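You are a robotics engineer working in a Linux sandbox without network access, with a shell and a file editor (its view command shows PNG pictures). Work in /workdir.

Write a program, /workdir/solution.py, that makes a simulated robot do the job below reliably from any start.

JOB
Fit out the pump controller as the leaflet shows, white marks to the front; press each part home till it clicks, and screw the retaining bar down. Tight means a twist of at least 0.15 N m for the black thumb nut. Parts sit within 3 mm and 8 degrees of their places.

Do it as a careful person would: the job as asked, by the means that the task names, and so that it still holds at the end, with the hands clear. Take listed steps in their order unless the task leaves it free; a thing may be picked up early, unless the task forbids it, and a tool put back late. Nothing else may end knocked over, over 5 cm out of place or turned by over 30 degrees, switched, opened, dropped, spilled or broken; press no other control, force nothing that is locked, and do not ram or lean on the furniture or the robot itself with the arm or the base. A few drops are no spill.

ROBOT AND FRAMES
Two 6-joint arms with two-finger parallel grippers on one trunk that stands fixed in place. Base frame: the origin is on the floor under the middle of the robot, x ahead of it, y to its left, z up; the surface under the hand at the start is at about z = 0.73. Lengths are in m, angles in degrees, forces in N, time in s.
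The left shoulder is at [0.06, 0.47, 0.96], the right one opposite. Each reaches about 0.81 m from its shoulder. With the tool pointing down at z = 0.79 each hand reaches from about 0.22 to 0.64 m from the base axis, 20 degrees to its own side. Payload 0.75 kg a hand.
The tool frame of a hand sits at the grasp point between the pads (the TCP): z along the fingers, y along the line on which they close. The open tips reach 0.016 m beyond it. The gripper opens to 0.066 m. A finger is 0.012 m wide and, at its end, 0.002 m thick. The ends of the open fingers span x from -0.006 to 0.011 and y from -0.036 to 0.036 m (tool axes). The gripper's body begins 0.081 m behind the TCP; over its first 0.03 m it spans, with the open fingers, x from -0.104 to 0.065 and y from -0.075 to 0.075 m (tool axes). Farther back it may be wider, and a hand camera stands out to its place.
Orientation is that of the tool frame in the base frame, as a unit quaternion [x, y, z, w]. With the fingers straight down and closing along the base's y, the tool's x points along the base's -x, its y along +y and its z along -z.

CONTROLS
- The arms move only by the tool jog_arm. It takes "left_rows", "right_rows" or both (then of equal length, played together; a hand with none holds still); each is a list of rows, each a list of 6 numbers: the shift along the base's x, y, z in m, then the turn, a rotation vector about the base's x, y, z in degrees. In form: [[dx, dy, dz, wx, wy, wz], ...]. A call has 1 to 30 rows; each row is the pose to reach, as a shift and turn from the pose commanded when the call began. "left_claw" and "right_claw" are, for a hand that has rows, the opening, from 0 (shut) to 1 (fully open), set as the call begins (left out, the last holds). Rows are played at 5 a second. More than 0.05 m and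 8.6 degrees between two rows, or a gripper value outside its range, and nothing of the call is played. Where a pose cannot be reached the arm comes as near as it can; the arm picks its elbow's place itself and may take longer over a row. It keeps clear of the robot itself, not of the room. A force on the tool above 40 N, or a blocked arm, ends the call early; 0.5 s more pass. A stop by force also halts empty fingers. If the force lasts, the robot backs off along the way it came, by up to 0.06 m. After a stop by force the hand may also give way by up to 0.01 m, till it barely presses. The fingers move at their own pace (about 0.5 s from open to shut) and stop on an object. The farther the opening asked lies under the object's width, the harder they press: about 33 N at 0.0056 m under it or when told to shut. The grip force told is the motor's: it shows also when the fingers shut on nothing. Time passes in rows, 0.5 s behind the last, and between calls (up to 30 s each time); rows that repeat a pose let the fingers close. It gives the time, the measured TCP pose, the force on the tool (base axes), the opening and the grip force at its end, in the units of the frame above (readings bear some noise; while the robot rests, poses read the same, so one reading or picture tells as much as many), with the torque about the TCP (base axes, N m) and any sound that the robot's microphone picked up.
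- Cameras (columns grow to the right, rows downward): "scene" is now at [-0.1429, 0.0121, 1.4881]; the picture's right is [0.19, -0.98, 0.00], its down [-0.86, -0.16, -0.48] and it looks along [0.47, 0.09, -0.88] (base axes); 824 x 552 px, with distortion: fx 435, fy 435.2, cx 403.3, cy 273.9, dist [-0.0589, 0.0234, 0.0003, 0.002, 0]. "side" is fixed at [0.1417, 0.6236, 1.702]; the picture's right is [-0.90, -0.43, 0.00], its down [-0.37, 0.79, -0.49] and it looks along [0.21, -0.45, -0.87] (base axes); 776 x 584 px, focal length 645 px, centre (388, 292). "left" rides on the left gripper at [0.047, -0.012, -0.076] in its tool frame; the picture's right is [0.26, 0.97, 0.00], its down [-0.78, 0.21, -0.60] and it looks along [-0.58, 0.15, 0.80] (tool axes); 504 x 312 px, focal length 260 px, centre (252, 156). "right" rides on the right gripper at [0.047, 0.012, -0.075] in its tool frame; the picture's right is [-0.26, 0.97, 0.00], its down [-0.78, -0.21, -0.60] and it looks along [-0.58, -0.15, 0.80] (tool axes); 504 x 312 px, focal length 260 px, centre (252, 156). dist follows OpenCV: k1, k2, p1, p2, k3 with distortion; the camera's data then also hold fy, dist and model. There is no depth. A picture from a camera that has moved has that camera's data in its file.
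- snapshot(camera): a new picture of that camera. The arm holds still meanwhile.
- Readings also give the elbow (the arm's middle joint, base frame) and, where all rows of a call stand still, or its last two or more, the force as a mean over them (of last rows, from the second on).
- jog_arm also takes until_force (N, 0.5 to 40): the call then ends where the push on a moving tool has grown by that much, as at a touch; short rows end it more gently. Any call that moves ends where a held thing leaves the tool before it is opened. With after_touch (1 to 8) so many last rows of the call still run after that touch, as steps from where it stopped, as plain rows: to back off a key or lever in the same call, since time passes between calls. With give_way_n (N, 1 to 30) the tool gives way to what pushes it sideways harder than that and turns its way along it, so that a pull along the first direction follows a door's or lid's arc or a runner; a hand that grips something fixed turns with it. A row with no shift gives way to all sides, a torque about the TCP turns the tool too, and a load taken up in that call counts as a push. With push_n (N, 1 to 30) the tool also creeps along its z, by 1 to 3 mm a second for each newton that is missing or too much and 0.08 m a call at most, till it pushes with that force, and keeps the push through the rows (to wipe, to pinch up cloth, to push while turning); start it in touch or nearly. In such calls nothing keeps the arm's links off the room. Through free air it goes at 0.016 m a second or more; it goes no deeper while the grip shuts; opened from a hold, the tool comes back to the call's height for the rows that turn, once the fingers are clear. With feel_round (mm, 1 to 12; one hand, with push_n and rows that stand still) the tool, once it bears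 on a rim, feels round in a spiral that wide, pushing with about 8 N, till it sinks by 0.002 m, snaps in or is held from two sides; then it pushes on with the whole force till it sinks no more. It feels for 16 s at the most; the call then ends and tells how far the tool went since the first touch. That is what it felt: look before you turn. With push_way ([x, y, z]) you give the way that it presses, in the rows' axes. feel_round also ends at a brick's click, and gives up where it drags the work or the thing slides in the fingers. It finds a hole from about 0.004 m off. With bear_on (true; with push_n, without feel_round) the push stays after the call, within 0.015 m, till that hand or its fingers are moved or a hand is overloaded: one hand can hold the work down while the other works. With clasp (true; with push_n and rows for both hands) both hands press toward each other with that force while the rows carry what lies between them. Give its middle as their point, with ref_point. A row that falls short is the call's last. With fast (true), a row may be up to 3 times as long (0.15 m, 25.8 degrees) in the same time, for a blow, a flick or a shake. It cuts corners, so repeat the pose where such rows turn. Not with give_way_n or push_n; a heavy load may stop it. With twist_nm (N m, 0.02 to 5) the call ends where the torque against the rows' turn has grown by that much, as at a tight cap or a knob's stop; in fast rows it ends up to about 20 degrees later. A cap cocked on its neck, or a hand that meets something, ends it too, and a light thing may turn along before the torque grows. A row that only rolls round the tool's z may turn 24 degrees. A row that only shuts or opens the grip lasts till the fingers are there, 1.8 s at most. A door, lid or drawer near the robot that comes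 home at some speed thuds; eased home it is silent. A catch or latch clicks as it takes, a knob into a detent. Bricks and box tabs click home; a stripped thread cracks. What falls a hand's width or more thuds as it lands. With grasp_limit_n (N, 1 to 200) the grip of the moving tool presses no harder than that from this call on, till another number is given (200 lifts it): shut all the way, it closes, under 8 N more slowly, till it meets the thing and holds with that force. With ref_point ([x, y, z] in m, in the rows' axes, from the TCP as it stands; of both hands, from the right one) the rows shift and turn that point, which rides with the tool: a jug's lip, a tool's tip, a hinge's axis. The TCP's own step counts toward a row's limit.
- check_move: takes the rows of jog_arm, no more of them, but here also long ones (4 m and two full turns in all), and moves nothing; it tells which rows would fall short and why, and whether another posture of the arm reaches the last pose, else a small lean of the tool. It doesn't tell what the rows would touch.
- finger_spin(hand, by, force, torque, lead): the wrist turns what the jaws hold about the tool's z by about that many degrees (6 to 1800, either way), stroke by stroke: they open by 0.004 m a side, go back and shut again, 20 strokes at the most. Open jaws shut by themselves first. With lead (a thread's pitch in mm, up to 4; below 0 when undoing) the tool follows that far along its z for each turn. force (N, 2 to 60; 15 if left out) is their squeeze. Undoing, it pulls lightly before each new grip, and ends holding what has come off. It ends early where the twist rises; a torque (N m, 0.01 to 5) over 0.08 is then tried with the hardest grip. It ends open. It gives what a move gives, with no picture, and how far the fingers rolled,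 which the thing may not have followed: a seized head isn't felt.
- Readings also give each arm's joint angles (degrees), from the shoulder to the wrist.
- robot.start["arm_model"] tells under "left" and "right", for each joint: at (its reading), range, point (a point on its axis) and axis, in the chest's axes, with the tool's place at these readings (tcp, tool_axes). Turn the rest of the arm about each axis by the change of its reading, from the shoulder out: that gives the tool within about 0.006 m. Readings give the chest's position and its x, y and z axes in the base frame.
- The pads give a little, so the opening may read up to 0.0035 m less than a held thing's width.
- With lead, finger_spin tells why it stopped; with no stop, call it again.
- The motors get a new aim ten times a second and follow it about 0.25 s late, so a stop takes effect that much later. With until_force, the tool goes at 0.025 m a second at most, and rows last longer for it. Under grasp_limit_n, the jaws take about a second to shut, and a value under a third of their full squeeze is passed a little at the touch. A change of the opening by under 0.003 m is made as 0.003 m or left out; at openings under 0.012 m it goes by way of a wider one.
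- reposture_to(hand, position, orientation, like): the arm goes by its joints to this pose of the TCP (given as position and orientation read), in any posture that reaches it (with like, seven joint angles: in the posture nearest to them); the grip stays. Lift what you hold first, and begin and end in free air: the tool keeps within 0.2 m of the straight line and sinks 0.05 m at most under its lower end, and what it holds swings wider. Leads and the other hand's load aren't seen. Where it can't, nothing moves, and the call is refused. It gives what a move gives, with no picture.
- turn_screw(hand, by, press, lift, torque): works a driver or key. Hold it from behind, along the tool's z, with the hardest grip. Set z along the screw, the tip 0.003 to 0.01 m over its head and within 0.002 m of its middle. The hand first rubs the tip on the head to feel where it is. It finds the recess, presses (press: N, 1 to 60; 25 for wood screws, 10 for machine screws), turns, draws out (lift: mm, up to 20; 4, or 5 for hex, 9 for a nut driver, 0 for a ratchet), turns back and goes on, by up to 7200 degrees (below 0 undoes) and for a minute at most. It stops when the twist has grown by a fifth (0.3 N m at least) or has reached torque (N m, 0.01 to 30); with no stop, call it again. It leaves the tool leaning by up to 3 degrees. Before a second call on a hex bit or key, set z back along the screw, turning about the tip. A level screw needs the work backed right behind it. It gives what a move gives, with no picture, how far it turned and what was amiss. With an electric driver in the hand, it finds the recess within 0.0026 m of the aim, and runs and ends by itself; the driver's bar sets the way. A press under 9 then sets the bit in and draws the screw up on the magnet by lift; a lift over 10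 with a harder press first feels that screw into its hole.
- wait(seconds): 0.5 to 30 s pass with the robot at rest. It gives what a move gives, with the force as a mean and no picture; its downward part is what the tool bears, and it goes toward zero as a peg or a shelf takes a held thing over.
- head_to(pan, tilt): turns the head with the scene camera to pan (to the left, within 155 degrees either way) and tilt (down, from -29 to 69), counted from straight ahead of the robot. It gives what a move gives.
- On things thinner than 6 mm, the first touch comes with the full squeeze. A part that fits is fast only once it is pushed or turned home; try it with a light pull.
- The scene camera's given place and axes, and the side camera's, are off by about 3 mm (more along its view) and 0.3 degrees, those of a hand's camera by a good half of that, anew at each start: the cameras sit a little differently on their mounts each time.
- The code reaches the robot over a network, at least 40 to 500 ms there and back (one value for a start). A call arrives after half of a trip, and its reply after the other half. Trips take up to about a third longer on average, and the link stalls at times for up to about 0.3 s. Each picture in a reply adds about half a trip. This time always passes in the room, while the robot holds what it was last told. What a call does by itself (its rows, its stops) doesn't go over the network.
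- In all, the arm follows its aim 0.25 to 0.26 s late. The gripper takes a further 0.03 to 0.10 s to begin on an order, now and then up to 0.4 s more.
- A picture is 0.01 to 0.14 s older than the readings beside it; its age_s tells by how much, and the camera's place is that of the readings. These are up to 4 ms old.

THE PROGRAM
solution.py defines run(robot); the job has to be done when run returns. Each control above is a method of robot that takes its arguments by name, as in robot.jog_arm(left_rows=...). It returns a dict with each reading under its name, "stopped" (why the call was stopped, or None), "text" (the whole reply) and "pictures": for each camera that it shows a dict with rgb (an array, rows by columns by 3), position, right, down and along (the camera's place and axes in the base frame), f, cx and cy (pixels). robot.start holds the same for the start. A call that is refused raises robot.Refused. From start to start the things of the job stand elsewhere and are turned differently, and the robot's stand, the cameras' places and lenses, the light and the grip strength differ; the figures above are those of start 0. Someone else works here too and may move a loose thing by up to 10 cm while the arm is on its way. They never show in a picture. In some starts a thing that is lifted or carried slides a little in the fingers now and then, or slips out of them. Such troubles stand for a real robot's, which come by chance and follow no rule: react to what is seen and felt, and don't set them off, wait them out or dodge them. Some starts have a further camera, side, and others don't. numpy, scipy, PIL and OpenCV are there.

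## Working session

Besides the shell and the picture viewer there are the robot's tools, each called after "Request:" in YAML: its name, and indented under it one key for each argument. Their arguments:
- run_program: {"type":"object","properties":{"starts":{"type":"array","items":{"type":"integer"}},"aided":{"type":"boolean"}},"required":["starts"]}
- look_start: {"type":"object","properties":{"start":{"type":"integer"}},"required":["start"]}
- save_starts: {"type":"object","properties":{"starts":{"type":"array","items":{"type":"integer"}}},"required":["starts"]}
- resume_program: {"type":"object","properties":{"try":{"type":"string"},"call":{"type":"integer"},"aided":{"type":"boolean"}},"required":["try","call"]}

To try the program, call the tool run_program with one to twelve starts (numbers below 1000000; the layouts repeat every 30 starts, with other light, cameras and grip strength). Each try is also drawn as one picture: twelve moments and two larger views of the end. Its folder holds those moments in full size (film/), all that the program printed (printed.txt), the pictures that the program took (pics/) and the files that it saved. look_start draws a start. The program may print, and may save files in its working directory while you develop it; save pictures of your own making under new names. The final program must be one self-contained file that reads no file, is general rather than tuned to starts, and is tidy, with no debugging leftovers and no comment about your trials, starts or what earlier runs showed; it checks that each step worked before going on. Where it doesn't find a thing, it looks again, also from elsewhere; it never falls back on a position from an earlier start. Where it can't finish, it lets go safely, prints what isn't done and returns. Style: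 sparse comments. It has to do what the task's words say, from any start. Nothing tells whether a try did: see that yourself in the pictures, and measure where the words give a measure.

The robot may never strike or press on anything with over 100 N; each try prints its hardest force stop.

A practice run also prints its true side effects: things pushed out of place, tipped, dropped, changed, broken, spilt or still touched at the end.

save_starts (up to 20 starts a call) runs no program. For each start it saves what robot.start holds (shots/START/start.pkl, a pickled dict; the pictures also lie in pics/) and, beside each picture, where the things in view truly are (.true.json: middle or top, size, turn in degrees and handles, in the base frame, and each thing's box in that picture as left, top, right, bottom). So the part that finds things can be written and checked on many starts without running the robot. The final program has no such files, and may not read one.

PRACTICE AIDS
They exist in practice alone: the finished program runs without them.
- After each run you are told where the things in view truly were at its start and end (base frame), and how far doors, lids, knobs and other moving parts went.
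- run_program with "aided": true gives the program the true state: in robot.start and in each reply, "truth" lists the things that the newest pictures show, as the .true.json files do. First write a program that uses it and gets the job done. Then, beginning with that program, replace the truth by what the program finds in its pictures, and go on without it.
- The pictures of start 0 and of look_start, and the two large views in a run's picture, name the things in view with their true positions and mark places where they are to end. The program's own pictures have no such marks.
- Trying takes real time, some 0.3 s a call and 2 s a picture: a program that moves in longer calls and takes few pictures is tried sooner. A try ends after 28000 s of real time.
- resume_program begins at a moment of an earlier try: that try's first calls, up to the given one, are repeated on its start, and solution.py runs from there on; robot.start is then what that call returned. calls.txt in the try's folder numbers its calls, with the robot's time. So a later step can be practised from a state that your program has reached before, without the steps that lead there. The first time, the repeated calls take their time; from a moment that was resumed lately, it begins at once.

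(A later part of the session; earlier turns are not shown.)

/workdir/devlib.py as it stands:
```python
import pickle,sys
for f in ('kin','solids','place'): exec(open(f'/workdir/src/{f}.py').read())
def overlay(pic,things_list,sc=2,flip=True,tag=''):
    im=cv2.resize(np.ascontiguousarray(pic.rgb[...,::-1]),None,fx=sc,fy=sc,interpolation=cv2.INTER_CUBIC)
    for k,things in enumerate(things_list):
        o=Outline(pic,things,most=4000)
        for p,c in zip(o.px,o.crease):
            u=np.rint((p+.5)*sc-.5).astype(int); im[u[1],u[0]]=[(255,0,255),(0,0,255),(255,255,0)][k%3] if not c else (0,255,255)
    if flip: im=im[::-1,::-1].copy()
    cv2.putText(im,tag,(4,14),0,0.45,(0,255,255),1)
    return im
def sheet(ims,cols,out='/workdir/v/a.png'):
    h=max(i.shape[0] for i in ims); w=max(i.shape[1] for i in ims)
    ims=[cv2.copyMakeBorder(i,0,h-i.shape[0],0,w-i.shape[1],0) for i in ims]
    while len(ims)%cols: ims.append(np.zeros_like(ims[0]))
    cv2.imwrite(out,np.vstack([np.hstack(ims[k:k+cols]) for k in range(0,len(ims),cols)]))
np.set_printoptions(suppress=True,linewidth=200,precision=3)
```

```bash
cd /workdir && cat fm.py ba.py fg.py em2.py
```

```text
from devlib import *
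BLUE,GREEN,ALU,BLACK,WOOD=(105,145,180),(60,115,70),(200,205,205),(45,43,45),(215,170,120)
P0=dict(bz=5,bh=13,ph=14.6,px=77,py=167,s0=130,sp=33,cx0=-32,cx1=32,cw=4,ch=23,gw=1.3,gx0=-28,gx1=28,
 fx0=-55,fx1=-52,bx0=52,bx1=55,wy0=-34,wy1=160,wh=80,mx0=-72,mx1=-60,mw=8.5,
 qx=42,qy0=-29,qy1=157,qr=5.5,qh=115,tr=2,
 tx0=-61,tx1=-43,ty=-77,ty2=-139,tw=16.5,th=23,ti0=-56,ti1=-48,tn=10,tb=12.5,
 rx=2,rx2=57,ry=-144,rl=10,rw=14,rh=23,ri=6,rn=7,rb=10,
 ux=31,uy=-82,ul=25,uw=16,uh=23,ui=12,un=18,ub=21,
 kx0=-195,kx1=135,ky=440, eh=9,ew=3.5,
 a0=-28,a1=-12,ay0=-217,ay1=-249,ay2=-286,ay3=-318,b0=43,b1=62,by0=-219,by1=-248,c0=-313,c1=-292,cx=36,cxx=65,d0=17,d1=65,dy0=-366,dy1=-397,
 rr0=3.5,rr1=1.2,rd=5,rz0=22,rz1=78,
 ox0=-25,ox1=75,oi=1.8,oo=7,oh=20,oy0=220,oyp=45,
 )
def build(p):
    g=type('g',(),p)
    S=[box(g.kx0,g.kx1,-g.ky,g.ky,-2,0,BLUE,weight=.5),box(-400,500,-700,600,-30,-10,(195,200,190),weight=0),
       box(-80,80,-170,170,g.bz,g.bh,ALU),box(-g.px,g.px,-g.py,g.py,g.bh,g.ph,GREEN)]
    cols=[(190,40,45),(215,180,40),(45,80,190),(45,45,48),(215,100,40)]
    for i in range(5):
        y=g.s0-g.sp*i
        S+=[box(g.cx0,g.cx1,y-g.cw,y+g.cw,g.ph,g.ch,BLACK),box(g.gx0,g.gx1,y-g.gw,y+g.gw,g.ch-1,g.ch+.1,(220,170,70),weight=.5),box(g.mx0,g.mx1,y-g.mw,y+g.mw,g.ph-.5,g.ph+.15,cols[i])]
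        for s in (-1,1):
            for x0,x1 in ((g.fx1,g.fx1+g.rd),(g.bx0-g.rd,g.bx0)):
                S.append(box(x0,x1,y+s*g.rr1,y+s*g.rr0,g.rz0,g.rz1,(190,190,175),weight=.5))
        y=g.oy0+g.oyp*i
        for s in (-1,1): S.append(box(g.ox0,g.ox1,y+s*g.oi,y+s*g.oo,0,g.oh,BLACK,weight=0))
    S+=[box(g.fx0,g.fx1,g.wy0,g.wy1,g.ph,g.wh,(130,150,150)),box(g.bx0,g.bx1,g.wy0,g.wy1,g.ph,g.wh,(130,150,150))]
    for y in (g.qy0,g.qy1):
        S+=[prism(disc(g.qx,y,g.qr,6),g.ph,g.qh,(120,100,20)),prism(disc(g.qx,y,g.tr,6),g.qh,135,(200,200,205),weight=.5)]
    for y,c in ((g.ty,(90,200,115)),(g.ty2,(170,170,175))):
        S+=ring(oblong(g.tx0,g.tx1,y-g.tw,y+g.tw),[(g.ti0,y-g.tn),(g.ti1,y-g.tb),(g.ti1,y+g.tb),(g.ti0,y+g.tn)],g.ph,g.th,c)
        S+=[box(g.tx0+1,g.tx1-1,y-g.tw+1,y+g.tw-1,g.ph,g.ph+.5,c,weight=0)]
    for x in (g.rx,g.rx2):
        S+=ring(oblong(x-g.rl,x+g.rl,g.ry-g.rw,g.ry+g.rw),[(x-g.ri,g.ry-g.rn),(x+g.ri,g.ry-g.rb),(x+g.ri,g.ry+g.rb),(x-g.ri,g.ry+g.rn)],g.ph,g.rh,BLACK)
        S+=[box(x-g.rl+1,x+g.rl-1,g.ry-g.rw+1,g.ry+g.rw-1,g.ph,g.ph+.5,BLACK,weight=0)]
    x,y=g.ux,g.uy
    S+=ring(oblong(x-g.ul,x+g.ul,y-g.uw,y+g.uw),[(x-g.un,y-g.ui),(x+g.un,y-g.ui),(x+g.ub,y+g.ui),(x-g.ub,y+g.ui)],g.ph,g.uh,BLACK)
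    S+=[box(x-g.ul+1,x+g.ul-1,y-g.uw+1,y+g.uw-1,g.ph,g.ph+.5,BLACK,weight=0)]
    for y in (g.ay0,g.ay1,g.ay2,g.ay3): S.append(box(g.a0,g.a1,y-g.ew,y+g.ew,0,g.eh,WOOD))
    for y in (g.by0,g.by1): S.append(box(g.b0,g.b1,y-g.ew,y+g.ew,0,g.eh,WOOD))
    for x in (g.cx,g.cxx): S.append(box(x-g.ew,x+g.ew,g.c0,g.c1,0,g.eh,WOOD))
    for y in (g.dy0,g.dy1): S.append(box(g.d0,g.d1,y-g.ew,y+g.ew,0,g.eh,WOOD))
    return S
def finger_mask(pics):
    m=np.median([p.rgb.max(2) for p in pics],0)
    hi=np.percentile([p.rgb.max(2) for p in pics],85,axis=0)
    return cv2.dilate((hi<100).astype('u1'),np.ones((7,7)))>0
def coarse(pic,things,sig,n=3000,seed=0):
    model,T=things[0]; o=Outline(pic,things,most=350)
    if len(o.px)<30: return T
    rng=np.random.default_rng(seed); best=np.zeros(6); sig=np.array(sig)
    q=apply(T,o.points)
    for blur,spread in ((3.5,1),(2.2,.4),(1.3,.15)):
        im=cv2.GaussianBlur(pic.tone,(0,0),blur)
        D=best+rng.normal(size=(n,6))*sig*spread; D[0]=best
        px=pic.pixels(apply(nudged(np.eye(4),D),q)).transpose(1,0,2)
        r=o.response(pic.sample(px+o.across[:,None]*blur,im)-pic.sample(px-o.across[:,None]*blur,im))
        s=(r/(r+25)*pic.shows(px)*o.weights[:,None]).sum(0)/o.weights.sum()-.002*((D/sig)**2).sum(1)
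        best=D[s.argmax()]
    return nudged(np.eye(4),best)@T
def fine(pic,things,spans=(6,4,2.5,2)):
    model,T=things[0]
    for span in spans:
        o=Outline(pic,[(model,T)]+things[1:]); off,st=o.peaks(pic,span); J=edge_rates(pic,T,o); d=np.zeros(6)
        for width in np.geomspace(span/1.5,max(.7,span/4),5):
            e,w=pull(off,st,J@d,width); w=w*o.weights
            d=np.linalg.solve(J.T@(J*w[:,None])+np.diag([1e4]*3+[1e3]*3),J.T@(w*e))
        T=nudged(T,d)
    e,w=pull(off,st,J@d,.7)
    return T,(w*o.weights).sum()/max(o.weights.sum(),1),len(w)
if __name__=='__main__':
    import time
    D=pickle.load(open('runs/004_start9/pics.pkl','rb')); pics=[Picture(p) for p in D]
    for h in HANDS:
        m=finger_mask([p for p,d in zip(pics,D) if d['cam']==h])
        for p,d in zip(pics,D):
            if d['cam']==h: p.hidden=m
    M=Model(build(P0)); F=pose([.392,0,.74]); Ts=[]
    for k,p in enumerate(pics):
        t=time.time(); T0=inv(p.told)@F
        T=coarse(p,[(M,T0)],[.006]*3+[.03]*3); T,s,n=fine(p,[(M,T)]); Ts.append(T)
        C=F@inv(T); print(k,round(s,2),n,(C-p.told)[:3,3]*1000,np.degrees(turn_between(p.told,C)),round(time.time()-t,2))
    pickle.dump((Ts,P0),open('ba0.pkl','wb'))
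    sheet([overlay(pics[k],[[(M,Ts[k])]],1.6,tag=str(k)) for k in (3,9,30,34,42,47)],2)
from fm import *
import time
D=pickle.load(open('runs/004_start9/pics.pkl','rb')); pics=[Picture(p) for p in D]
for h in HANDS:
    m=finger_mask([p for p,d in zip(pics,D) if d['cam']==h])
    for p,d in zip(pics,D):
        if d['cam']==h: p.hidden=m
F=pose([.392,0,.74])
def qof(d): return np.radians(np.delete(d['read'][d['cam']+'_joint angles'],2))*SIGN[d['cam']]
def jac(h,q,p):
    pts,ax,_=chain(h,q); return np.vstack([np.cross(ax,p-pts).T,ax.T])
def refit(Ts,sc,thr):
    out=list(Ts)
    for h in HANDS:
        I=[k for k,d in enumerate(D) if d['cam']==h]
        A=np.array([jac(h,qof(D[k]),pics[k].told[:3,3]) for k in I])
        b=np.array([np.r_[(F@inv(Ts[k])-pics[k].told)[:3,3],turn_between(pics[k].told,F@inv(Ts[k]))] for k in I])
        W=np.array([1/.004]*3+[1/.015]*3); w=np.array([float(sc[k]>thr) for k in I]); w0=w.copy()
        for it in range(10):
            x=np.linalg.lstsq((A*W[:,None]*w[:,None,None]).reshape(-1,6),(b*W*w[:,None]).ravel(),rcond=None)[0]
            r=b-A@x; w=w0/np.sqrt(1+((r*W)**2).mean(1))
        print(h,np.degrees(x),'rms',np.median(np.abs(r[w0>0]),0)*([1000]*3+[57.3]*3))
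        for k in I:
            q=qof(D[k]); out[k]=inv(chain(h,q+x)[2]@inv(chain(h,q)[2])@pics[k].told)@F
    return out
def bundle(Ts,P,use,free,span,its=2,pics=pics,build=build,extra=lambda k,T:[]):
    for it in range(its):
        M=Model(build(P)); dC=[]
        for n in free:
            Q=dict(P); Q[n]+=.01; dC.append((np.vstack([s.corners for s in build(Q)])/1000-M.corners)/.01)
        dC=np.array(dC); obs=[]
        for k in use:
            p,T=pics[k],Ts[k]; o=Outline(p,[(M,T)]+extra(k,T),most=1500); off,st=o.peaks(p,span); J=edge_rates(p,T,o)
            e=M.ends[o.index]; a=M.along[o.index][:,None]
            G=np.einsum('knc,nc->nk',dC[:,e[:,0]]*(1-a)+dC[:,e[:,1]]*a,J[:,:3]); obs.append([off,st,J,G,o.weights,np.zeros(6)])
        x=np.zeros(len(free))
        for width in np.geomspace(span/1.5,max(.6,span/4),5):
            H=np.eye(len(free))*.5; g=np.zeros(len(free)); keep=[]
            for off,st,J,G,w0,d in obs:
                e,w=pull(off,st,J@d+G@x,width); w=w*w0
                A=np.linalg.inv(J.T@(J*w[:,None])+np.diag([1e4]*3+[1e3]*3)); B=J.T@(G*w[:,None]); a=J.T@(w*e)
                H+=G.T@(G*w[:,None])-B.T@A@B; g+=G.T@(w*e)-B.T@A@a; keep.append((A,B,a))
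            x=np.linalg.solve(H,g)
            for ob,(A,B,a) in zip(obs,keep): ob[5]=A@(a-B@x)
        for k,ob in zip(use,obs): Ts[k]=nudged(Ts[k],ob[5])
        for n,v in zip(free,x): P[n]+=v
    return dict(zip(free,np.sqrt(np.diag(np.linalg.inv(H)))))
if __name__=='__main__':
    Ts,P=pickle.load(open('ba0.pkl','rb')); P=dict(P0); M=Model(build(P))
    sc=[fine(p,[(M,T)],(2,))[1] for p,T in zip(pics,Ts)]
    free=[n for n in P if n not in('kx0','kx1','ky','ox0','ox1','oi','oo','oh','oy0','oyp')]
    for rnd in range(3):
        T0=refit(Ts,sc,.3); T0[0]=inv(pics[0].told)@F; M=Model(build(P))
        for k,p in enumerate(pics):
            T=coarse(p,[(M,T0[k])],[.003]*3+[.012]*3,n=1500); T,s,n=fine(p,[(M,T)]); Ts[k]=T; sc[k]=s
        print(np.round(sc,2))
        use=[k for k in range(1,len(pics)) if sc[k]>.33 and k not in(16,17,18,19,20,25,26,27)]
        bundle(Ts,P,use,free,5 if rnd<2 else 3,3); sd=bundle(Ts,P,use,free,2,2)
        print(' '.join(f'{n}={P[n]:.2f}' for n in free))
    pickle.dump((Ts,P,sc),open('ba1.pkl','wb')); M=Model(build(P))
    sheet([overlay(pics[k],[[(M,Ts[k])]],1.6,tag=str(k)) for k in (6,9,30,41,42,47)],2)
from ba import *
D2=pickle.load(open('runs/005_start0/pics.pkl','rb'))[:10]
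def Tr(r,h): return pose(r[h+'_position'],Rotation.from_quat(r[h+'_orientation']).as_matrix())
pics=[];Ts=[];H=[]
for s in range(30):
    d=pickle.load(open(f'shots/{s}/start.pkl','rb'))
    for h in HANDS:
        p=Picture(d['pictures'][h]); pics.append(p); Ts.append(inv(p.told)@Tr(d,h)); H.append(h)
T0=list(Ts)
for h in HANDS:
    K=np.array([inv(T) for T,g in zip(T0,H) if g==h]); print(h,K.mean(0)[:3].round(4).tolist(),K.std(0)[:3,3])
DARK=(40,40,42)
def fingers(p,gap=65.9):
    g=type('g',(),p); S=[]
    for s in (-1,1):
        def V(*v): return [(x,s*(gap/2+y),z) for x,y,z in v]
        S.append(Solid(V((g.xa,0,g.zt),(g.xb,0,g.zt),(g.xk,0,-42),(g.xc,0,-55),(g.xa,g.t0,g.zt),(g.xb,g.t0,g.zt),(g.xk,g.t1,-42),(g.xc,g.t1,-55)),DARK))
    return S
P=dict(xa=9,xb=-1,zt=16.5,xk=23,xc=-11.5,t0=1.5,t1=17)
for k,p in enumerate(pics): Ts[k]=fine(p,[(Model(fingers(P)),Ts[k])],(10,6,4))[0] if 0 else Ts[k]
import fm
def fit(k,M,spans):
    p=pics[k];T=Ts[k]
    for span in spans:
        o=Outline(p,[(M,T)]); keep=~o.crease
        o.step[:]=np.where(np.isfinite(trace([(M,T)],p.rays(o.px+o.across))[0]),-80,80)[:,None]
        off,st=o.peaks(p,span); J=edge_rates(p,T,o); 
        d0=np.r_[(inv(T0[k])@T)[:3,3],Rotation.from_matrix((inv(T0[k])@T)[:3,:3]).as_rotvec()]; d=np.zeros(6)
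        L=np.diag([1/.0015**2]*3+[1/.003**2]*3)*25
        for width in np.geomspace(span/1.5,max(.7,span/4),5):
            e,w=pull(off,st,J@d,width); w=w*keep
            d=np.linalg.solve(J.T@(J*w[:,None])+L,J.T@(w*e)-L@d0)
        T=nudged(T,d)
    Ts[k]=T; return o,J,e-J@d,w,d0+d
for rnd in range(6):
    M=Model(fingers(P)); free=list(P); dC=[]
    for n in free:
        Q=dict(P); Q[n]+=.01; dC.append((np.vstack([s.corners for s in fingers(Q)])/1000-M.corners)/.01)
    dC=np.array(dC); Hh=np.eye(len(free)); g=np.zeros(len(free)); ds=[]; L=np.diag([1/.0015**2]*3+[1/.003**2]*3)*25; ww=[]
    for k in range(60):
        o,J,r,w,d=fit(k,M,(12,6,3) if rnd<3 else (4,2)); ds.append(d); ww.append(w.sum()/(~o.crease).sum())
        e=M.ends[o.index]; a=M.along[o.index][:,None]
        G=np.einsum('knc,nc->nk',dC[:,e[:,0]]*(1-a)+dC[:,e[:,1]]*a,J[:,:3])
        A=np.linalg.inv(J.T@(J*w[:,None])+L); B=J.T@(G*w[:,None]); a=J.T@(w*r)-L@d
        Hh+=G.T@(G*w[:,None])-B.T@A@B; g+=G.T@(w*r)-B.T@A@a
    for n,v in zip(free,np.linalg.solve(Hh,g)): P[n]+=v
    print({k:round(float(v),2) for k,v in P.items()},np.mean(ds,0)*1000,np.std(ds,0)*1000,np.mean(ww))
print(ds[0]*1000,ds[1]*1000,ds[18]*1000,ds[19]*1000)
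sheet([overlay(pics[k],[[(M,Ts[k])]],1.6,tag=str(k)) for k in (0,1,18,19)],2)
from ba import *
Ts,sc,cov=pickle.load(open('ba3.pkl','rb'))
def torques(h,q):
    pts,ax,T=chain(h,q); sh,el,wr=pts[0],pts[2],pts[3]
    ms=[(1,.79,sh+(el-sh)*.7),(2,.32,el+(wr-el)*.35),(3,.41,el+(wr-el)*.84),(4,.12,wr+T[:3,2]*.045),(5,.25,wr+T[:3,2]*.1),(5,.6,apply(T,[-.028,0,-.095]))]
    return np.array([sum(ax[j]@np.cross(c-pts[j],-Z*9.81*m) for l,m,c in ms if l>=j) for j in range(6)])
for h in HANDS:
    I=[k for k,d in enumerate(D) if d['cam']==h and sc[k]>.5 and np.sqrt(np.trace(cov[k][3:,3:]))<.025]
    print(h,len(I))
    Q=[qof(D[k]) for k in I]; TQ=np.array([torques(h,q) for q in Q])
    # joint errors per picture
    E=[]
    for k,q in zip(I,Q):
        C=F@inv(Ts[k]); x=np.zeros(6); K=inv(chain(h,q)[2])@pics[k].told
        E.append(np.degrees(solve(h,C@inv(K))[0]-q))
    for k,q,e,t in zip(I,Q,E,TQ): print(k,np.degrees(q).round(0),e.round(2),t.round(2))
    for name,feat in (('off',lambda q,t:np.eye(6)),('sag',lambda q,t:np.c_[np.eye(6),np.diag(t)[:,1:]]),('sag+play',lambda q,t:np.c_[np.eye(6),np.diag(t)[:,1:],np.diag(np.tanh(t/.05))[:,3:]]),('sag+play+gain',lambda q,t:np.c_[np.eye(6),np.diag(t)[:,1:],np.diag(np.tanh(t/.05))[:,3:],np.diag(q)])):
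        A=[];b=[]
        for k,q,t in zip(I,Q,TQ):
            C=F@inv(Ts[k]); R=C[:3,:3]
            x0=np.radians(np.median(E,0)); G=chain(h,q+x0)[2]@inv(chain(h,q)[2])@pics[k].told
            A.append(np.c_[jac(h,q+x0,C[:3,3])@feat(q,t),np.kron(np.eye(2),R),np.eye(6)[:,:3]]); b.append(np.r_[(C-G)[:3,3],turn_between(G,C)])
        A=np.array(A); b=np.array(b); W=np.array([1/.001]*3+[1/.004]*3); n=A.shape[2]
        pr=np.r_[np.full(n-9,1/.05),[1/.001]*3,[1/.003]*3,[1/.0005]*3]
        x=np.linalg.lstsq(np.vstack([(A*W[:,None]).reshape(-1,n),np.diag(pr)]),np.r_[(b*W).ravel(),np.zeros(n)],rcond=None)[0]; r=b-A@x
        print(name,'rms',r.std(0)*([1000]*3+[57.3]*3),'\n   ',np.degrees(x[:6]+x0).round(2),np.degrees(x[6:-9]).round(2),(x[-9:]*1000).round(1))
```

View /workdir/start0/pics/000_scene.png

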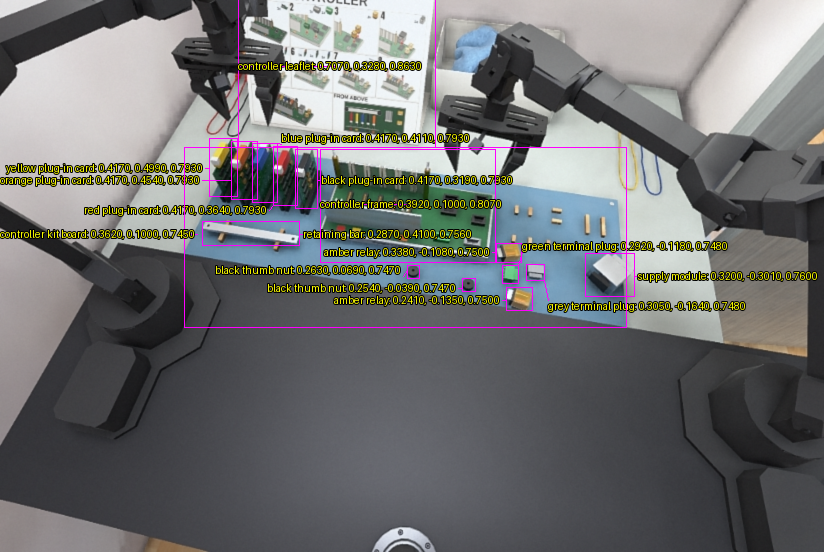

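```bash
cd /workdir && cat views.py crop.py ortho.py && ls v runs/003_start0 runs/003_start0/pics runs/004_start9 && cat shots/0/pics/*scene*.true.json | head -80 && tail -75 solution.py
```

```text
import sys,pickle,cv2,numpy as np
# views.py pkl out cols scale idx...
P=pickle.load(open(sys.argv[1],'rb')); out,cols,sc=sys.argv[2],int(sys.argv[3]),float(sys.argv[4])
ims=[]
for k in sys.argv[5:]:
    p=P[int(k)]; i=p['rgb'][...,::-1]
    if p['cam'] in('left','right'): i=i[::-1,::-1]
    i=cv2.resize(i,None,fx=sc,fy=sc,interpolation=cv2.INTER_CUBIC).copy()
    cv2.putText(i,k+' '+p['cam']+' '+str(p.get('tag',''))[:40],(4,14),0,0.45,(0,255,255),1); ims.append(i)
h=max(i.shape[0] for i in ims); w=max(i.shape[1] for i in ims)
ims=[cv2.copyMakeBorder(i,0,h-i.shape[0],0,w-i.shape[1],0) for i in ims]
while len(ims)%cols: ims.append(np.zeros_like(ims[0]))
cv2.imwrite(out,np.vstack([np.hstack(ims[k:k+cols]) for k in range(0,len(ims),cols)]))
import sys,pickle,cv2,numpy as np
# crop.py pkl out cols size  idx:x:y:w ... (x,y centre in the 180-turned picture for hand cameras)
P=pickle.load(open(sys.argv[1],'rb')); out,cols,S=sys.argv[2],int(sys.argv[3]),int(sys.argv[4])
ims=[]
for a in sys.argv[5:]:
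    k,x,y,w=map(int,a.split(':')); p=P[k]; i=p['rgb'][...,::-1]
    if p['cam'] in('left','right'): i=i[::-1,::-1]
    s=S/w; M=np.array([[s,0,S/2-s*x],[0,s,S/2-s*y]])
    i=cv2.warpAffine(np.ascontiguousarray(i),M,(S,S),flags=cv2.INTER_CUBIC)
    cv2.putText(i,str(k),(4,14),0,0.45,(0,255,255),1); ims.append(i)
while len(ims)%cols: ims.append(np.zeros_like(ims[0]))
cv2.imwrite(out,np.vstack([np.hstack(ims[k:k+cols]) for k in range(0,len(ims),cols)]))
import sys; sys.path.insert(0,'src')
from kin import *
import pickle
def campose(p): return pose(p['position'],np.array([p['right'],p['down'],p['along']]).T)
def proj(p,C,P):
    q=apply(inv(C),P); u=q[:,:2]/q[:,2:]
    if 'dist' in p:
        k1,k2,p1,p2,k3=p['dist']; x,y=u.T; r=x*x+y*y; g=1+k1*r+k2*r*r+k3*r**3
        u=np.stack([x*g+2*p1*x*y+p2*(r+2*x*x),y*g+p1*(r+2*y*y)+2*p2*x*y],1)
    return u*[p['f'],p.get('fy',p['f'])]+[p['cx']-.5,p['cy']-.5]
def ortho(p,C,o,ax,ay,xr,yr,res,step=.01):
    # columns along ax, rows along ay; labels are coordinates along those axes (mm)
    a=np.arange(xr[0],xr[1],res*np.sign(xr[1]-xr[0])); b=np.arange(yr[0],yr[1],res*np.sign(yr[1]-yr[0]))
    P=np.array(o)+a[None,:,None]*np.array(ax)+b[:,None,None]*np.array(ay)
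    u=proj(p,C,P.reshape(-1,3)).reshape(len(b),len(a),2).astype('f4')
    im=cv2.remap(np.ascontiguousarray(p['rgb'][...,::-1]),u[...,0],u[...,1],cv2.INTER_CUBIC)
    ov=im.copy()
    for v in np.arange(np.ceil(min(xr)/step),max(xr)/step)*step:
        k=int(np.argmin(abs(a-v))); cv2.line(ov,(k,0),(k,len(b)),(255,0,255),1); cv2.putText(im,f'{v*1000:.0f}',(k-10,12),0,.38,(0,0,255),1)
    for v in np.arange(np.ceil(min(yr)/step),max(yr)/step)*step:
        k=int(np.argmin(abs(b-v))); cv2.line(ov,(0,k),(len(a),k),(255,0,255),1); cv2.putText(im,f'{v*1000:.0f}',(0,k+4),0,.38,(0,0,255),1)
    return cv2.addWeighted(im,.75,ov,.25,0)
if __name__=='__main__':
    P=pickle.load(open('runs/004_start9/pics.pkl','rb')); p=P[0]
    cv2.imwrite('v/a.png',ortho(p,campose(p),[.392,0,.74+.014],Y,X,(.2,-.45),(.16,-.12),.0004,.02))
runs/003_start0:
calls.txt
film
film.png
pics
printed.txt
solution.py

runs/003_start0/pics:
000_left.json
000_left.png
000_right.json
000_right.png
000_scene.json
000_scene.png
000_side.json
000_side.png
002_left.json
002_left.png
004_left.json
004_left.png
007_left.json
007_left.png
009_left.json
009_left.png
011_left.json
011_left.png
013_left.json
013_left.png
016_left.json
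016_left.png
021_scene.json
021_scene.png
022_side.json
022_side.png
024_scene.json
024_scene.png
027_right.json
027_right.png
032_right.json
032_right.png
037_right.json
037_right.png
042_right.json
042_right.png
047_right.json
047_right.png
052_right.json
052_right.png

runs/004_start9:
calls.txt
film
film.png
pics
pics.pkl
printed.txt
solution.py

v:
a.png
b.png
m0.png
m1.png
m2.png
m3.png
m4.png
{"time_s": 0.0, "things": [{"name": "retaining bar", "centre": [0.287, 0.41, 0.756], "size": [0.204, 0.018, 0.008], "yaw": -90.0, "tilt": 0, "foot_top_z": [0.752, 0.76], "box": [202, 221, 299, 245]}, {"name": "red plug-in card", "centre": [0.417, 0.364, 0.793], "size": [0.014, 0.1, 0.106], "yaw": -90.0, "tilt": 1, "foot_top_z": [0.74, 0.846], "box": [273, 146, 297, 205]}, {"name": "yellow plug-in card", "centre": [0.417, 0.499, 0.793], "size": [0.014, 0.1, 0.106], "yaw": -90.0, "tilt": 1, "foot_top_z": [0.74, 0.846], "box": [209, 138, 237, 196]}, {"name": "blue plug-in card", "centre": [0.417, 0.411, 0.793], "size": [0.014, 0.1, 0.106], "yaw": 90.0, "tilt": 1, "foot_top_z": [0.74, 0.846], "box": [252, 143, 277, 202]}, {"name": "black plug-in card", "centre": [0.417, 0.319, 0.793], "size": [0.014, 0.1, 0.106], "yaw": -90.0, "tilt": 1, "foot_top_z": [0.74, 0.846], "box": [295, 149, 317, 208]}, {"name": "orange plug-in card", "centre": [0.417, 0.454, 0.793], "size": [0.014, 0.1, 0.106], "yaw": -90.0, "tilt": 1, "foot_top_z": [0.74, 0.846], "box": [231, 141, 257, 199]}, {"name": "supply module", "centre": [0.32, -0.301, 0.76], "size": [0.04, 0.058, 0.063], "yaw": -42.0, "tilt": 90, "foot_top_z": [0.74, 0.78], "box": [585, 253, 634, 296]}, {"name": "amber relay", "centre": [0.338, -0.108, 0.75], "size": [0.028, 0.021, 0.043], "yaw": 18.0, "tilt": 90, "foot_top_z": [0.74, 0.761], "box":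 [496, 243, 521, 262]}, {"name": "amber relay", "centre": [0.241, -0.135, 0.75], "size": [0.028, 0.021, 0.043], "yaw": -10.0, "tilt": 90, "foot_top_z": [0.74, 0.761], "box": [506, 287, 532, 310]}, {"name": "green terminal plug", "centre": [0.292, -0.118, 0.748], "size": [0.031, 0.016, 0.026], "yaw": 179.0, "tilt": 90, "foot_top_z": [0.74, 0.756], "box": [502, 265, 518, 283]}, {"name": "grey terminal plug", "centre": [0.305, -0.164, 0.748], "size": [0.031, 0.016, 0.026], "yaw": 92.0, "tilt": 90, "foot_top_z": [0.74, 0.756], "box": [526, 264, 544, 280]}, {"name": "black thumb nut", "centre": [0.254, -0.039, 0.747], "size": [0.023, 0.023, 0.014], "yaw": 102.0, "tilt": 0, "foot_top_z": [0.74, 0.754], "box": [462, 278, 475, 291]}, {"name": "black thumb nut", "centre": [0.263, 0.069, 0.747], "size": [0.023, 0.023, 0.014], "yaw": 46.0, "tilt": 0, "foot_top_z": [0.74, 0.754], "box": [407, 265, 419, 278]}, {"name": "controller frame", "centre": [0.392, 0.1, 0.807], "size": [0.34, 0.16, 0.135], "yaw": -90.0, "tilt": 0, "foot_top_z": [0.74, 0.875], "box": [320, 149, 495, 262]}, {"name": "controller kit board", "centre": [0.362, 0.1, 0.745], "size": [0.88, 0.33, 0.03], "yaw": -90.0, "tilt": 0, "foot_top_z": [0.73, 0.76], "box": [184, 147, 626, 327]}, {"name": "controller leaflet", "centre": [0.707, 0.328, 0.863], "size": [0.42, 0.193, 0.265], "yaw": -90.0, "tilt": 0, "foot_top_z": [0.73, 0.995], "box": [238, -12, 435, 147]}]}    q,r=solve(h,T,flip)
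    return (r<0.598)&np.all((q>LIM[:,0])&(q<LIM[:,1]),-1)
def grid(x,y,z,s):
    return np.stack(np.meshgrid(*[np.linspace(a,b,max(2,int((b-a)/s)+1)) for a,b in (x,y,z)]),-1).reshape(-1,3)
GP=np.vstack([grid((-.01,.012),(-.045,.045),(-.02,.016),.01),grid((-.025,.025),(-.06,.06),(-.08,-.02),.015),grid((-.04,.04),(-.075,.075),(-.2,-.08),.02),grid((-.104,.065),(-.025,.025),(-.13,-.07),.02)])
def boxes(c):
    B=[((-.5,-1,-.1),(.5,1,.025)),((-.065,-.04,0),(.07,.18,.135)),((-.03,.21,0),(.08,.41,.108)),((.21,0,0),(.5,.45,.26)),((.21,-.3,0),(.5,0,.12)),((-.2,-.48,0),(.2,-.35,.06))]
    B=np.array(B)+[c[0],c[1],.74]
    return np.concatenate([B,[((-1,-1,0),(.2,1,.85))]])
def clear(T,B):
    P=apply(T,GP)[:,None]
    return np.linalg.norm(np.maximum(np.maximum(B[:,0]-P,P-B[:,1]),0),axis=-1).min()
def tool(az,tilt,roll):
    return rot(Z,az)@rot(Y,-tilt)@DOWN@rot(Z,roll)
class Bot:
    def __init__(s,robot):
        s.r=robot; s.last=robot.start; s.pics=[]; s.gap={h:1 for h in HANDS}
        s.cam={}
        for h in HANDS:
            p=robot.start['pictures'][h]
            s.cam[h]=inv(s.T(h))@pose(p['position'],np.array([p['right'],p['down'],p['along']]).T)
    def T(s,h): return pose(s.last[h+'_position'],Rotation.from_quat(s.last[h+'_orientation']).as_matrix())
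    def q(s,h): return np.radians(np.delete(s.last[h+'_joint angles'],2))*SIGN[h]
    def follow(s,h,Ts,claw=None,**kw):
        T0=s.T(h)
        while len(Ts):
            rows=[[float(v) for v in np.r_[T[:3,3]-T0[:3,3],np.degrees(turn_between(T0,T))]] for T in Ts[:18]]
            a={h+'_rows':rows}
            if claw is not None: a[h+'_claw']=claw
            s.last=s.r.jog_arm(**a,**kw)
            if s.last['stopped']: print('stopped',s.last['stopped']); break
            T0=Ts[:18][-1]; Ts=Ts[18:]
        return s.last
    def line(s,h,T,step=.03,**kw):
        A=s.T(h); d,a=gap_between(A,T); n=int(max(d/step,a/7))+1; w=turn_between(A,T)
        return s.follow(h,[pose(A[:3,3]+(T[:3,3]-A[:3,3])*t,Rotation.from_rotvec(w*t).as_matrix()@A[:3,:3]) for t in np.arange(1,n+1)/n],**kw)
    def jpath(s,h,q0,q1):
        n=int(np.abs(q1-q0).sum()/np.radians(7))+2
        P=[chain(h,q0+(q1-q0)*t)[2] for t in np.arange(1,n+1)/n]
        return P
    def snap(s,c,tag=''):
        r=s.r.snapshot(camera=c)
        p=dict(r['pictures'][c]); p['cam']=c; p['tag']=tag
        p['read']={k:v for k,v in s.last.items() if k not in('pictures','text','truth')}
        p['truth']=r.get('truth')
        s.pics.append(p); return p
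    def save(s): pickle.dump(s.pics,open('pics.pkl','wb'))

def run(robot):
    b=Bot(robot)
    b.line('left',pose([.25,.45,1.08],DOWN))
    b.line('right',pose([.42,-.2,.9],DOWN))
    def jog(d,n=1,**kw):
        b.last=robot.jog_arm(right_rows=[list(d)+[0,0,0]]*n,**kw)
    p0=np.array([.42,-.2,.9]); c=np.zeros(3)
    def show(t): print(t,'cmd',np.round(c*1000,1),'got',np.round((b.T('right')[:3,3]-p0)*1000,1),np.round(np.degrees(turn_between(pose(R=DOWN),b.T('right'))),2),b.last['right_force'],b.last['time'])
    show('start')
    for k in range(3): b.last=robot.wait(seconds=1); show('wait')
    for ax in range(3):
        for s in (1,1,1,1,2,-1,-1,-1,-1,-2,-2,-2,-2,3,3):
            d=np.zeros(3); d[ax]=s*.001; c+=d; jog(d); show('step')
    for d in ([0,0,-.03],[0,0,.03],[0,0,-.03],[.03,0,0],[-.03,0,0],[0,.03,0],[0,-.03,0],[0,0,.03]):
        c+=d; jog(d); show('big'); jog([0,0,0],3); show('  hold')
    b.line('right',pose([.45,-.2,.98],tool(0,30,0)))
    for g in (1,.75,.5,.25,0):
        jog([0,0,0],2,right_claw=g); b.snap('right',f'gap {g}'); print(g,b.last['right_finger_gap'],b.last['right_grip_force'])
    b.line('right',pose([.36,-.06,.98],DOWN),claw=1)
    for g in (1,.75,.5,.25,0):
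        b.last=robot.jog_arm(left_rows=[[0]*6]*2,left_claw=g); b.snap('left',f'gap {g}')
    b.line('left',pose([.34,.16,1.04],tool(-90,55,0)),claw=1)
    b.snap('left','other')
    b.line('right',pose([.36,-.06,.98],tool(0,0,90))); b.snap('left','other')
    b.line('right',pose([.36,-.06,.98],tool(0,0,-90))); b.snap('left','other')
    jog([0,0,0],2,right_claw=0); b.snap('left','other')
    b.save()
```

```bash
cd /workdir && python views.py runs/004_start9/pics.pkl v/a.png 3 1.2 3 6 9 12 15 22 30 34 42 && python - <<'E'
import pickle
D=pickle.load(open('runs/004_start9/pics.pkl','rb'))
for k,d in enumerate(D): print(k,d['cam'],d['tag'],end=' | ')
E
cat runs/005_start0/printed.txt | head -80
```

```text
0 scene  | 1 left (0.05, 0.15, 0.12) | 2 left (0.05, 0.15, 0.12) | 3 left (0.05, 0.15, 0.12) | 4 left (0.05, 0.07, 0.09) | 5 left (0.05, 0.07, 0.09) | 6 left (0.05, 0.07, 0.09) | 7 left (-0.05, 0.1, 0.06) | 8 left (-0.05, 0.1, 0.06) | 9 left (-0.05, 0.1, 0.06) | 10 left (-0.05, 0.02, 0.06) | 11 left (-0.05, 0.02, 0.06) | 12 left (-0.05, 0.02, 0.06) | 13 left (0.02, 0.25, 0.08) | 14 left (0.02, 0.25, 0.08) | 15 left (0.02, 0.25, 0.08) | 16 left (0.02, 0.33, 0.08) | 17 left (0.02, 0.33, 0.08) | 18 left (0.02, 0.33, 0.08) | 19 left (0.02, 0.4, 0.08) | 20 left (0.02, 0.4, 0.08) | 21 left (0.02, 0.4, 0.08) | 22 left (-0.105, 0.22, 0.02) | 23 left (-0.105, 0.22, 0.02) | 24 left (-0.105, 0.22, 0.02) | 25 left (-0.105, 0.4, 0.02) | 26 left (-0.105, 0.4, 0.02) | 27 left (-0.105, 0.4, 0.02) | 28 right (-0.05, -0.085, 0.015) | 29 right (-0.05, -0.085, 0.015) | 30 right (-0.05, -0.085, 0.015) | 31 right (-0.05, -0.145, 0.015) | 32 right (-0.05, -0.145, 0.015) | 33 right (-0.05, -0.145, 0.015) | 34 right (0, -0.145, 0.015) | 35 right (0, -0.145, 0.015) | 36 right (0, -0.145, 0.015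) | 37 right (0.055, -0.145, 0.015) | 38 right (0.055, -0.145, 0.015) | 39 right (0.055, -0.145, 0.015) | 40 right (0.03, -0.085, 0.015) | 41 right (0.03, -0.085, 0.015) | 42 right (0.03, -0.085, 0.015) | 43 right (0.05, -0.03, 0.12) | 44 right (0.05, -0.03, 0.12) | 45 right (0.05, -0.03, 0.12) | 46 right (-0.02, -0.25, 0) | 47 right (-0.02, -0.25, 0) | 48 right (-0.02, -0.25, 0) | 49 right (0.05, -0.3, 0) | 50 right (0.05, -0.3, 0) | 51 right (0.05, -0.3, 0) | 52 right (0.05, -0.38, 0) | 53 right (0.05, -0.38, 0) | 54 right (0.05, -0.38, 0) | start cmd [0. 0. 0.] got [-2.6  0.2 -3. ] [-0.11  0.69 -0.11] [8.0, 5.8, -1.3] 4.0
wait cmd [0. 0. 0.] got [-3.1  0.1 -3.2] [0.   0.69 0.  ] [7.0, 6.6, -1.9] 5.7
wait cmd [0. 0. 0.] got [-3.2  0.  -3.1] [0.   0.69 0.  ] [6.4, 5.7, -0.6] 7.4
wait cmd [0. 0. 0.] got [-3.3 -0.1 -2.9] [0.   0.69 0.  ] [6.5, 5.1, -2.0] 9.1
step cmd [1. 0. 0.] got [-3.3  0.  -2.8] [0.   0.69 0.11] [2.4, 2.1, -2.2] 10.0
step cmd [2. 0. 0.] got [-2.7 -0.8 -2.6] [0.   0.57 0.23] [0.6, 2.0, -2.4] 10.9
step cmd [3. 0. 0.] got [-1.8 -1.6 -2.4] [0.11 0.57 0.11] [-2.5, -0.7, -3.3] 11.8
step cmd [4. 0. 0.] got [-0.1 -1.2 -0.4] [0.23 0.46 0.23] [-3.4, -1.0, -0.7] 12.7
step cmd [6. 0. 0.] got [ 2.8 -0.1  2.8] [0.46 0.   0.11] [-5.9, -3.3, -0.7] 13.6
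step cmd [5. 0. 0.] got [ 2.9 -0.1  2.9] [0.46 0.   0.11] [-2.9, -0.8, 0.5] 14.5
step cmd [4. 0. 0.] got [ 2.9 -0.1  2.9] [0.46 0.   0.11] [-1.3, -1.0, -0.5] 15.4
step cmd [3. 0. 0.] got [ 2.9 -0.1  2.9] [0.46 0.   0.11] [2.9, 0.9, 0.3] 16.3
step cmd [2. 0. 0.] got [ 2.8 -0.2  2.8] [0.46 0.   0.11] [0.5, -0.4, -0.6] 17.2
step cmd [0. 0. 0.] got [ 1.9 -0.6  1.9] [0.34 0.23 0.11] [5.9, 3.4, -0.4] 18.1
step cmd [-2.  0.  0.] got [-1.3 -1.7 -1.2] [0.11 0.57 0.23] [7.4, 5.9, -1.4] 19.0
step cmd [-4.  0.  0.] got [-3.7 -1.1 -2.5] [0.   0.8  0.23] [8.2, 5.9, -1.5] 19.9
step cmd [-6.  0.  0.] got [-5.6 -1.4 -2.3] [0.   0.69 0.23] [8.4, 5.6, -1.4] 20.8
step cmd [-3.  0.  0.] got [-5.6 -1.4 -2.2] [0.   0.69 0.23] [1.1, 1.4, -2.8] 21.7
step cmd [0. 0. 0.] got [-3.9 -1.  -0.4] [0.23 0.46 0.11] [-3.1, -2.7, -2.7] 22.6
step cmd [0. 1. 0.] got [-3.7 -0.9 -0.2] [0.23 0.46 0.11] [-1.8, -2.0, -2.7] 23.5
step cmd [0. 2. 0.] got [-2.2  0.4  1.5] [0.34 0.23 0.11] [-5.0, -2.8, -2.6] 24.4
step cmd [0. 3. 0.] got [-0.7  1.5  3.5] [0.57 0.   0.11] [-5.1, -5.7, -0.6] 25.3
step cmd [0. 4. 0.] got [-0.8  1.4  3.5] [0.46 0.   0.11] [-5.0, -3.0, -0.2] 26.2
step cmd [0. 6. 0.] got [-1.8  2.7  3.7] [0.46 0.   0.23] [-6.4, -4.4, -1.4] 27.1
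step cmd [0. 5. 0.] got [-1.5  3.   4. ] [0.57 0.   0.23] [-5.2, -4.6, -1.6] 28.0
step cmd [0. 4. 0.] got [-1.4  3.1  4.1] [0.57 0.   0.23] [-3.6, -2.0, -0.5] 28.9
step cmd [0. 3. 0.] got [-0.7  2.5  4.1] [0.57 0.   0.11] [0.7, 0.1, 0.4] 29.8
step cmd [0. 2. 0.] got [-0.7  2.4  4. ] [0.57 0.   0.11] [2.3, 2.5, 1.1] 30.7
step cmd [0. 0. 0.] got [-2.1  1.1  2.1] [0.46 0.23 0.11] [4.1, 4.4, 0.9] 31.6
step cmd [ 0. -2.  0.] got [-1.4 -1.7  1.1] [0.34 0.34 0.11] [5.0, 3.5, -0.2] 32.5
step cmd [ 0. -4.  0.] got [-1.7 -3.3 -0.5] [0.23 0.46 0.11] [6.3, 4.0, -0.3] 33.4
step cmd [ 0. -6.  0.] got [-2.7 -6.1 -2.7] [0.   0.8  0.11] [7.4, 6.0, -1.1] 34.3
step cmd [ 0. -3.  0.] got [-2.7 -6.2 -2.6] [0.   0.69 0.11] [4.3, 3.2, -1.4] 35.2
step cmd [0. 0. 0.] got [-2.6 -3.5 -1. ] [0.23 0.46 0.23] [-3.1, -3.2, -2.9] 36.1
step cmd [0. 0. 1.] got [-2.5 -3.4 -0.5] [0.23 0.57 0.23] [-2.7, -0.9, -3.5] 37.0
step cmd [0. 0. 2.] got [-2.8 -3.8 -0.3] [0.11 0.69 0.23] [-1.4, -1.1, -3.0] 37.9
step cmd [0. 0. 3.] got [-2.4 -3.1  0.9] [0.11 0.57 0.23] [-1.9, -1.6, -2.6] 38.8
step cmd [0. 0. 4.] got [-2.6 -3.2  1.8] [0.11 0.69 0.11] [-1.6, -1.3, -3.2] 39.7
step cmd [0. 0. 6.] got [-2.9 -3.2  2.1] [0.   0.8  0.11] [-1.6, -2.8, -4.4] 40.6
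step cmd [0. 0. 5.] got [-2.  -2.7  3.3] [0.11 0.69 0.11] [-1.9, -0.5, -2.6] 41.5
step cmd [0. 0. 4.] got [-2.3 -2.2  3.5] [0.11 0.69 0.11] [2.3, 1.4, -2.5] 42.4
step cmd [0. 0. 3.] got [-2.4 -2.2  3.5] [0.11 0.57 0.11] [4.5, 2.5, 0.0] 43.3
step cmd [0. 0. 2.] got [-2.3 -2.1  3.6] [0.23 0.57 0.11] [0.6, 1.1, -0.8] 44.2
step cmd [0. 0. 0.] got [-1.1 -1.2  3.8] [0.34 0.23 0.11] [1.4, 1.4, 1.1] 45.2
step cmd [ 0.  0. -2.] got [-0.2 -0.7  3.5] [0.57 0.   0.11] [3.4, 1.8, 1.5] 46.1
step cmd [ 0.  0. -4.] got [ 0.2 -0.4  3.4] [ 0.69 -0.11  0.11] [1.3, 0.7, 2.4] 47.0
step cmd [ 0.  0. -6.] got [-0.2 -0.6  1.7] [ 0.69 -0.23  0.11] [1.8, 1.2, 1.7] 47.9
step cmd [ 0.  0. -3.] got [-0.4 -0.6  1.5] [ 0.69 -0.23  0.11] [0.7, 1.3, -0.4] 48.8
step cmd [0. 0. 0.] got [-1.6 -1.4  1.6] [0.57 0.23 0.11] [0.7, 0.3, -0.9] 49.7
big cmd [  0.   0. -30.] got [ -0.1  -0.2 -20.7] [ 0.8  -0.46  0.11] [1.3, 0.0, 2.4] 50.6
  hold cmd [  0.   0. -30.] got [ -0.4  -0.3 -21.4] [ 0.8  -0.46  0.11] [0.3, 0.8, 2.6] 51.9
big cmd [0. 0. 0.] got [-5.5 -3.3 -6.6] [-0.11  1.03  0.23] [1.2, 0.7, -4.1] 52.8
  hold cmd [0. 0. 0.] got [-5.3 -3.5 -5.8] [-0.11  1.03  0.23] [1.0, -0.2, -4.3] 54.1
big cmd [  0.   0. -30.] got [  0.1  -1.5 -21.8] [ 0.8  -0.46  0.11] [0.3, 1.1, 2.8] 55.0
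  hold cmd [  0.   0. -30.] got [ -0.2  -1.6 -22.7] [ 0.8  -0.46  0.11] [1.6, 0.0, 3.5] 56.3
big cmd [ 30.   0. -30.] got [ 29.5  -5.9 -27.6] [ 0.57  0.   -0.11] [-6.4, -4.7, -0.1] 57.2
  hold cmd [ 30.   0. -30.] got [ 30.   -5.6 -27.4] [ 0.57 -0.11  0.  ] [-6.4, -4.6, 0.1] 58.5
big cmd [  0.   0. -30.] got [  1.4  -2.3 -34.5] [0.   0.8  0.34] [8.0, 5.9, -2.7] 59.4
  hold cmd [  0.   0. -30.] got [  0.4  -3.2 -35.1] [0.   0.8  0.34] [7.9, 7.2, -2.3] 60.7
big cmd [  0.  30. -30.] got [ -1.3  28.  -26. ] [0.69 0.   0.34] [-6.7, -5.1, -0.2] 61.6
  hold cmd [  0.  30. -30.] got [ -0.8  28.3 -26. ] [0.69 0.   0.34] [-5.7, -5.2, -0.8] 63.0
big cmd [  0.   0. -30.] got [ -1.   -3.  -31.9] [ 0.    0.69 -0.23] [7.0, 5.9, -1.7] 63.9
  hold cmd [  0.   0. -30.] got [ -1.5  -3.3 -32. ] [ 0.    0.8  -0.11] [7.6, 5.2, -1.9] 65.2
big cmd [0. 0. 0.] got [-4.2 -4.9 -5.7] [-0.11  1.03  0.  ] [0.9, 0.7, -4.2] 66.0
  hold cmd [0. 0. 0.] got [-4.2 -4.7 -4.5] [-0.11  1.03  0.  ] [0.1, -0.9, -3.8] 67.3
1 0.0659 0.1
0.75 0.05 0.0
0.5 0.0331 0.1
0.25 0.016 0.1
0 0.0 26.2
```

View /workdir/v/a.png

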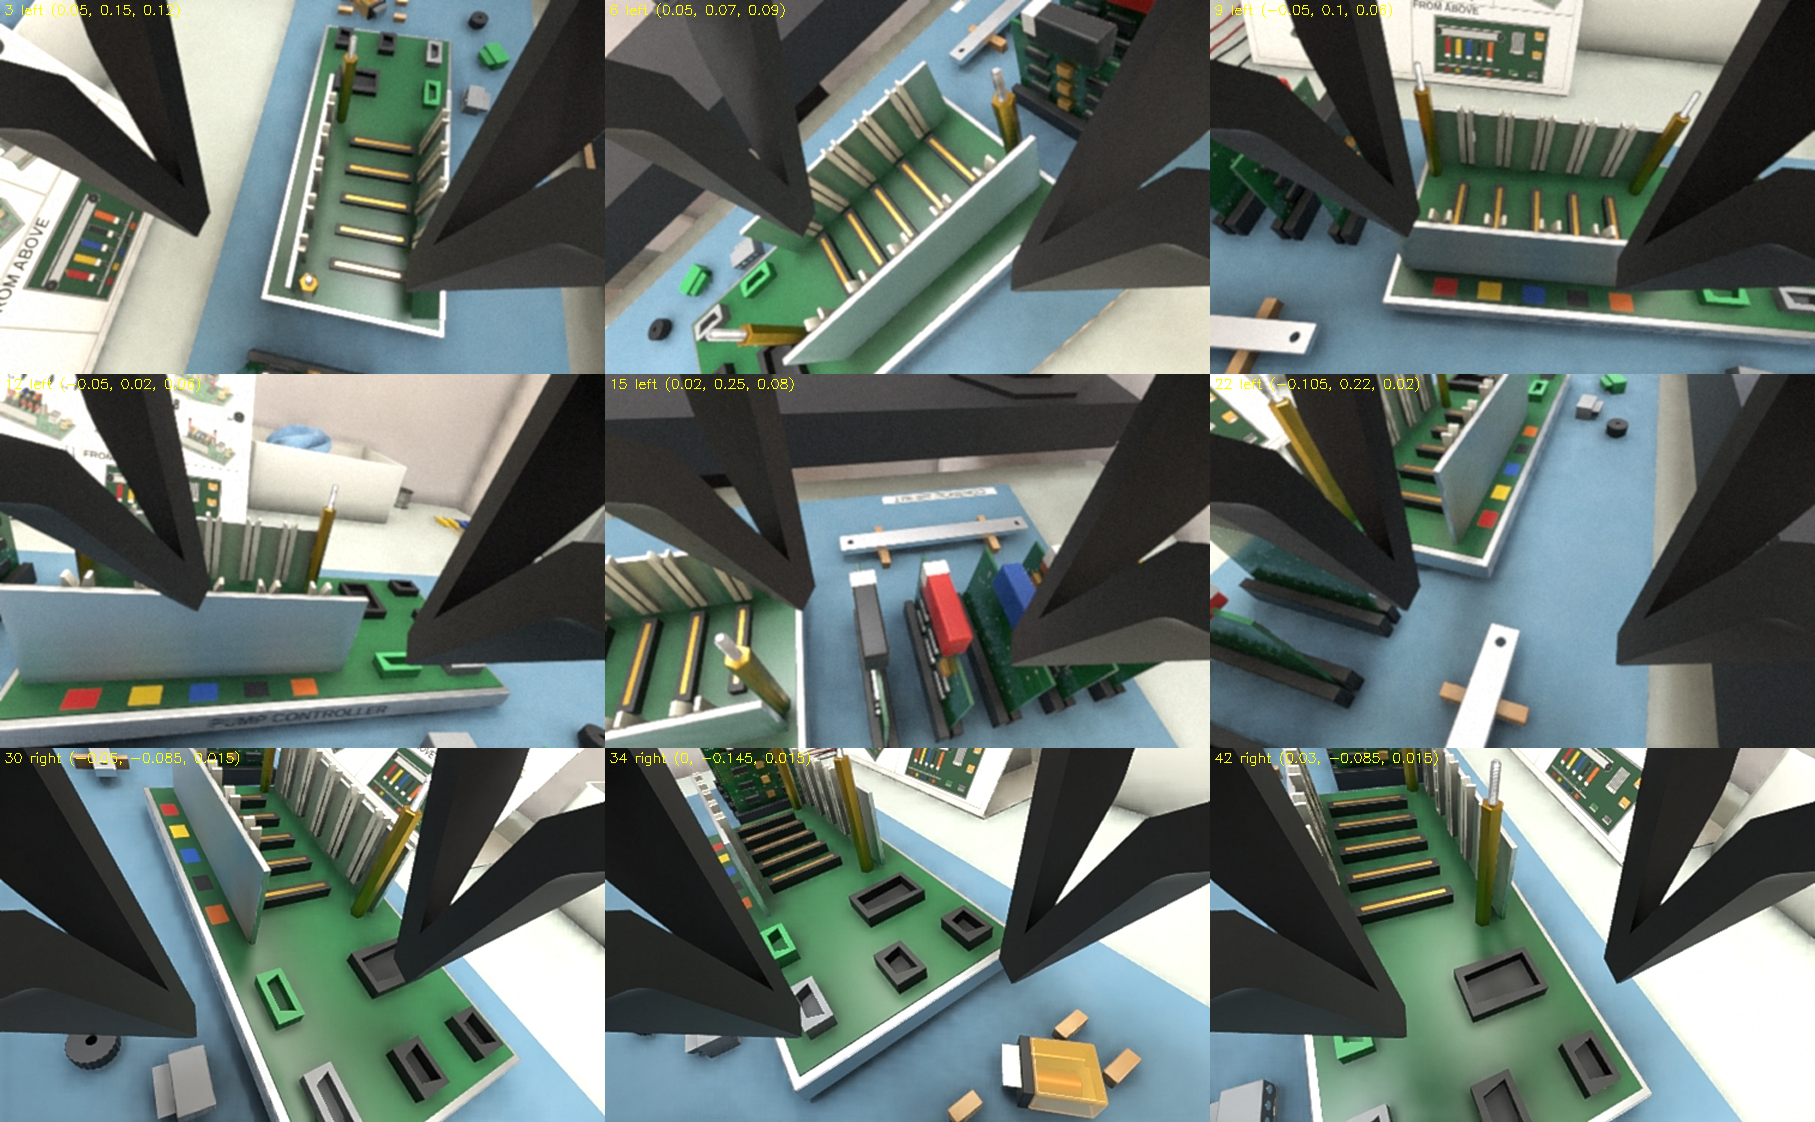

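```bash
cd /workdir && python views.py runs/005_start0/pics.pkl v/a.png 3 1.2 0 1 2 3 4 8 10 11 12
```

```text
(no output)
```

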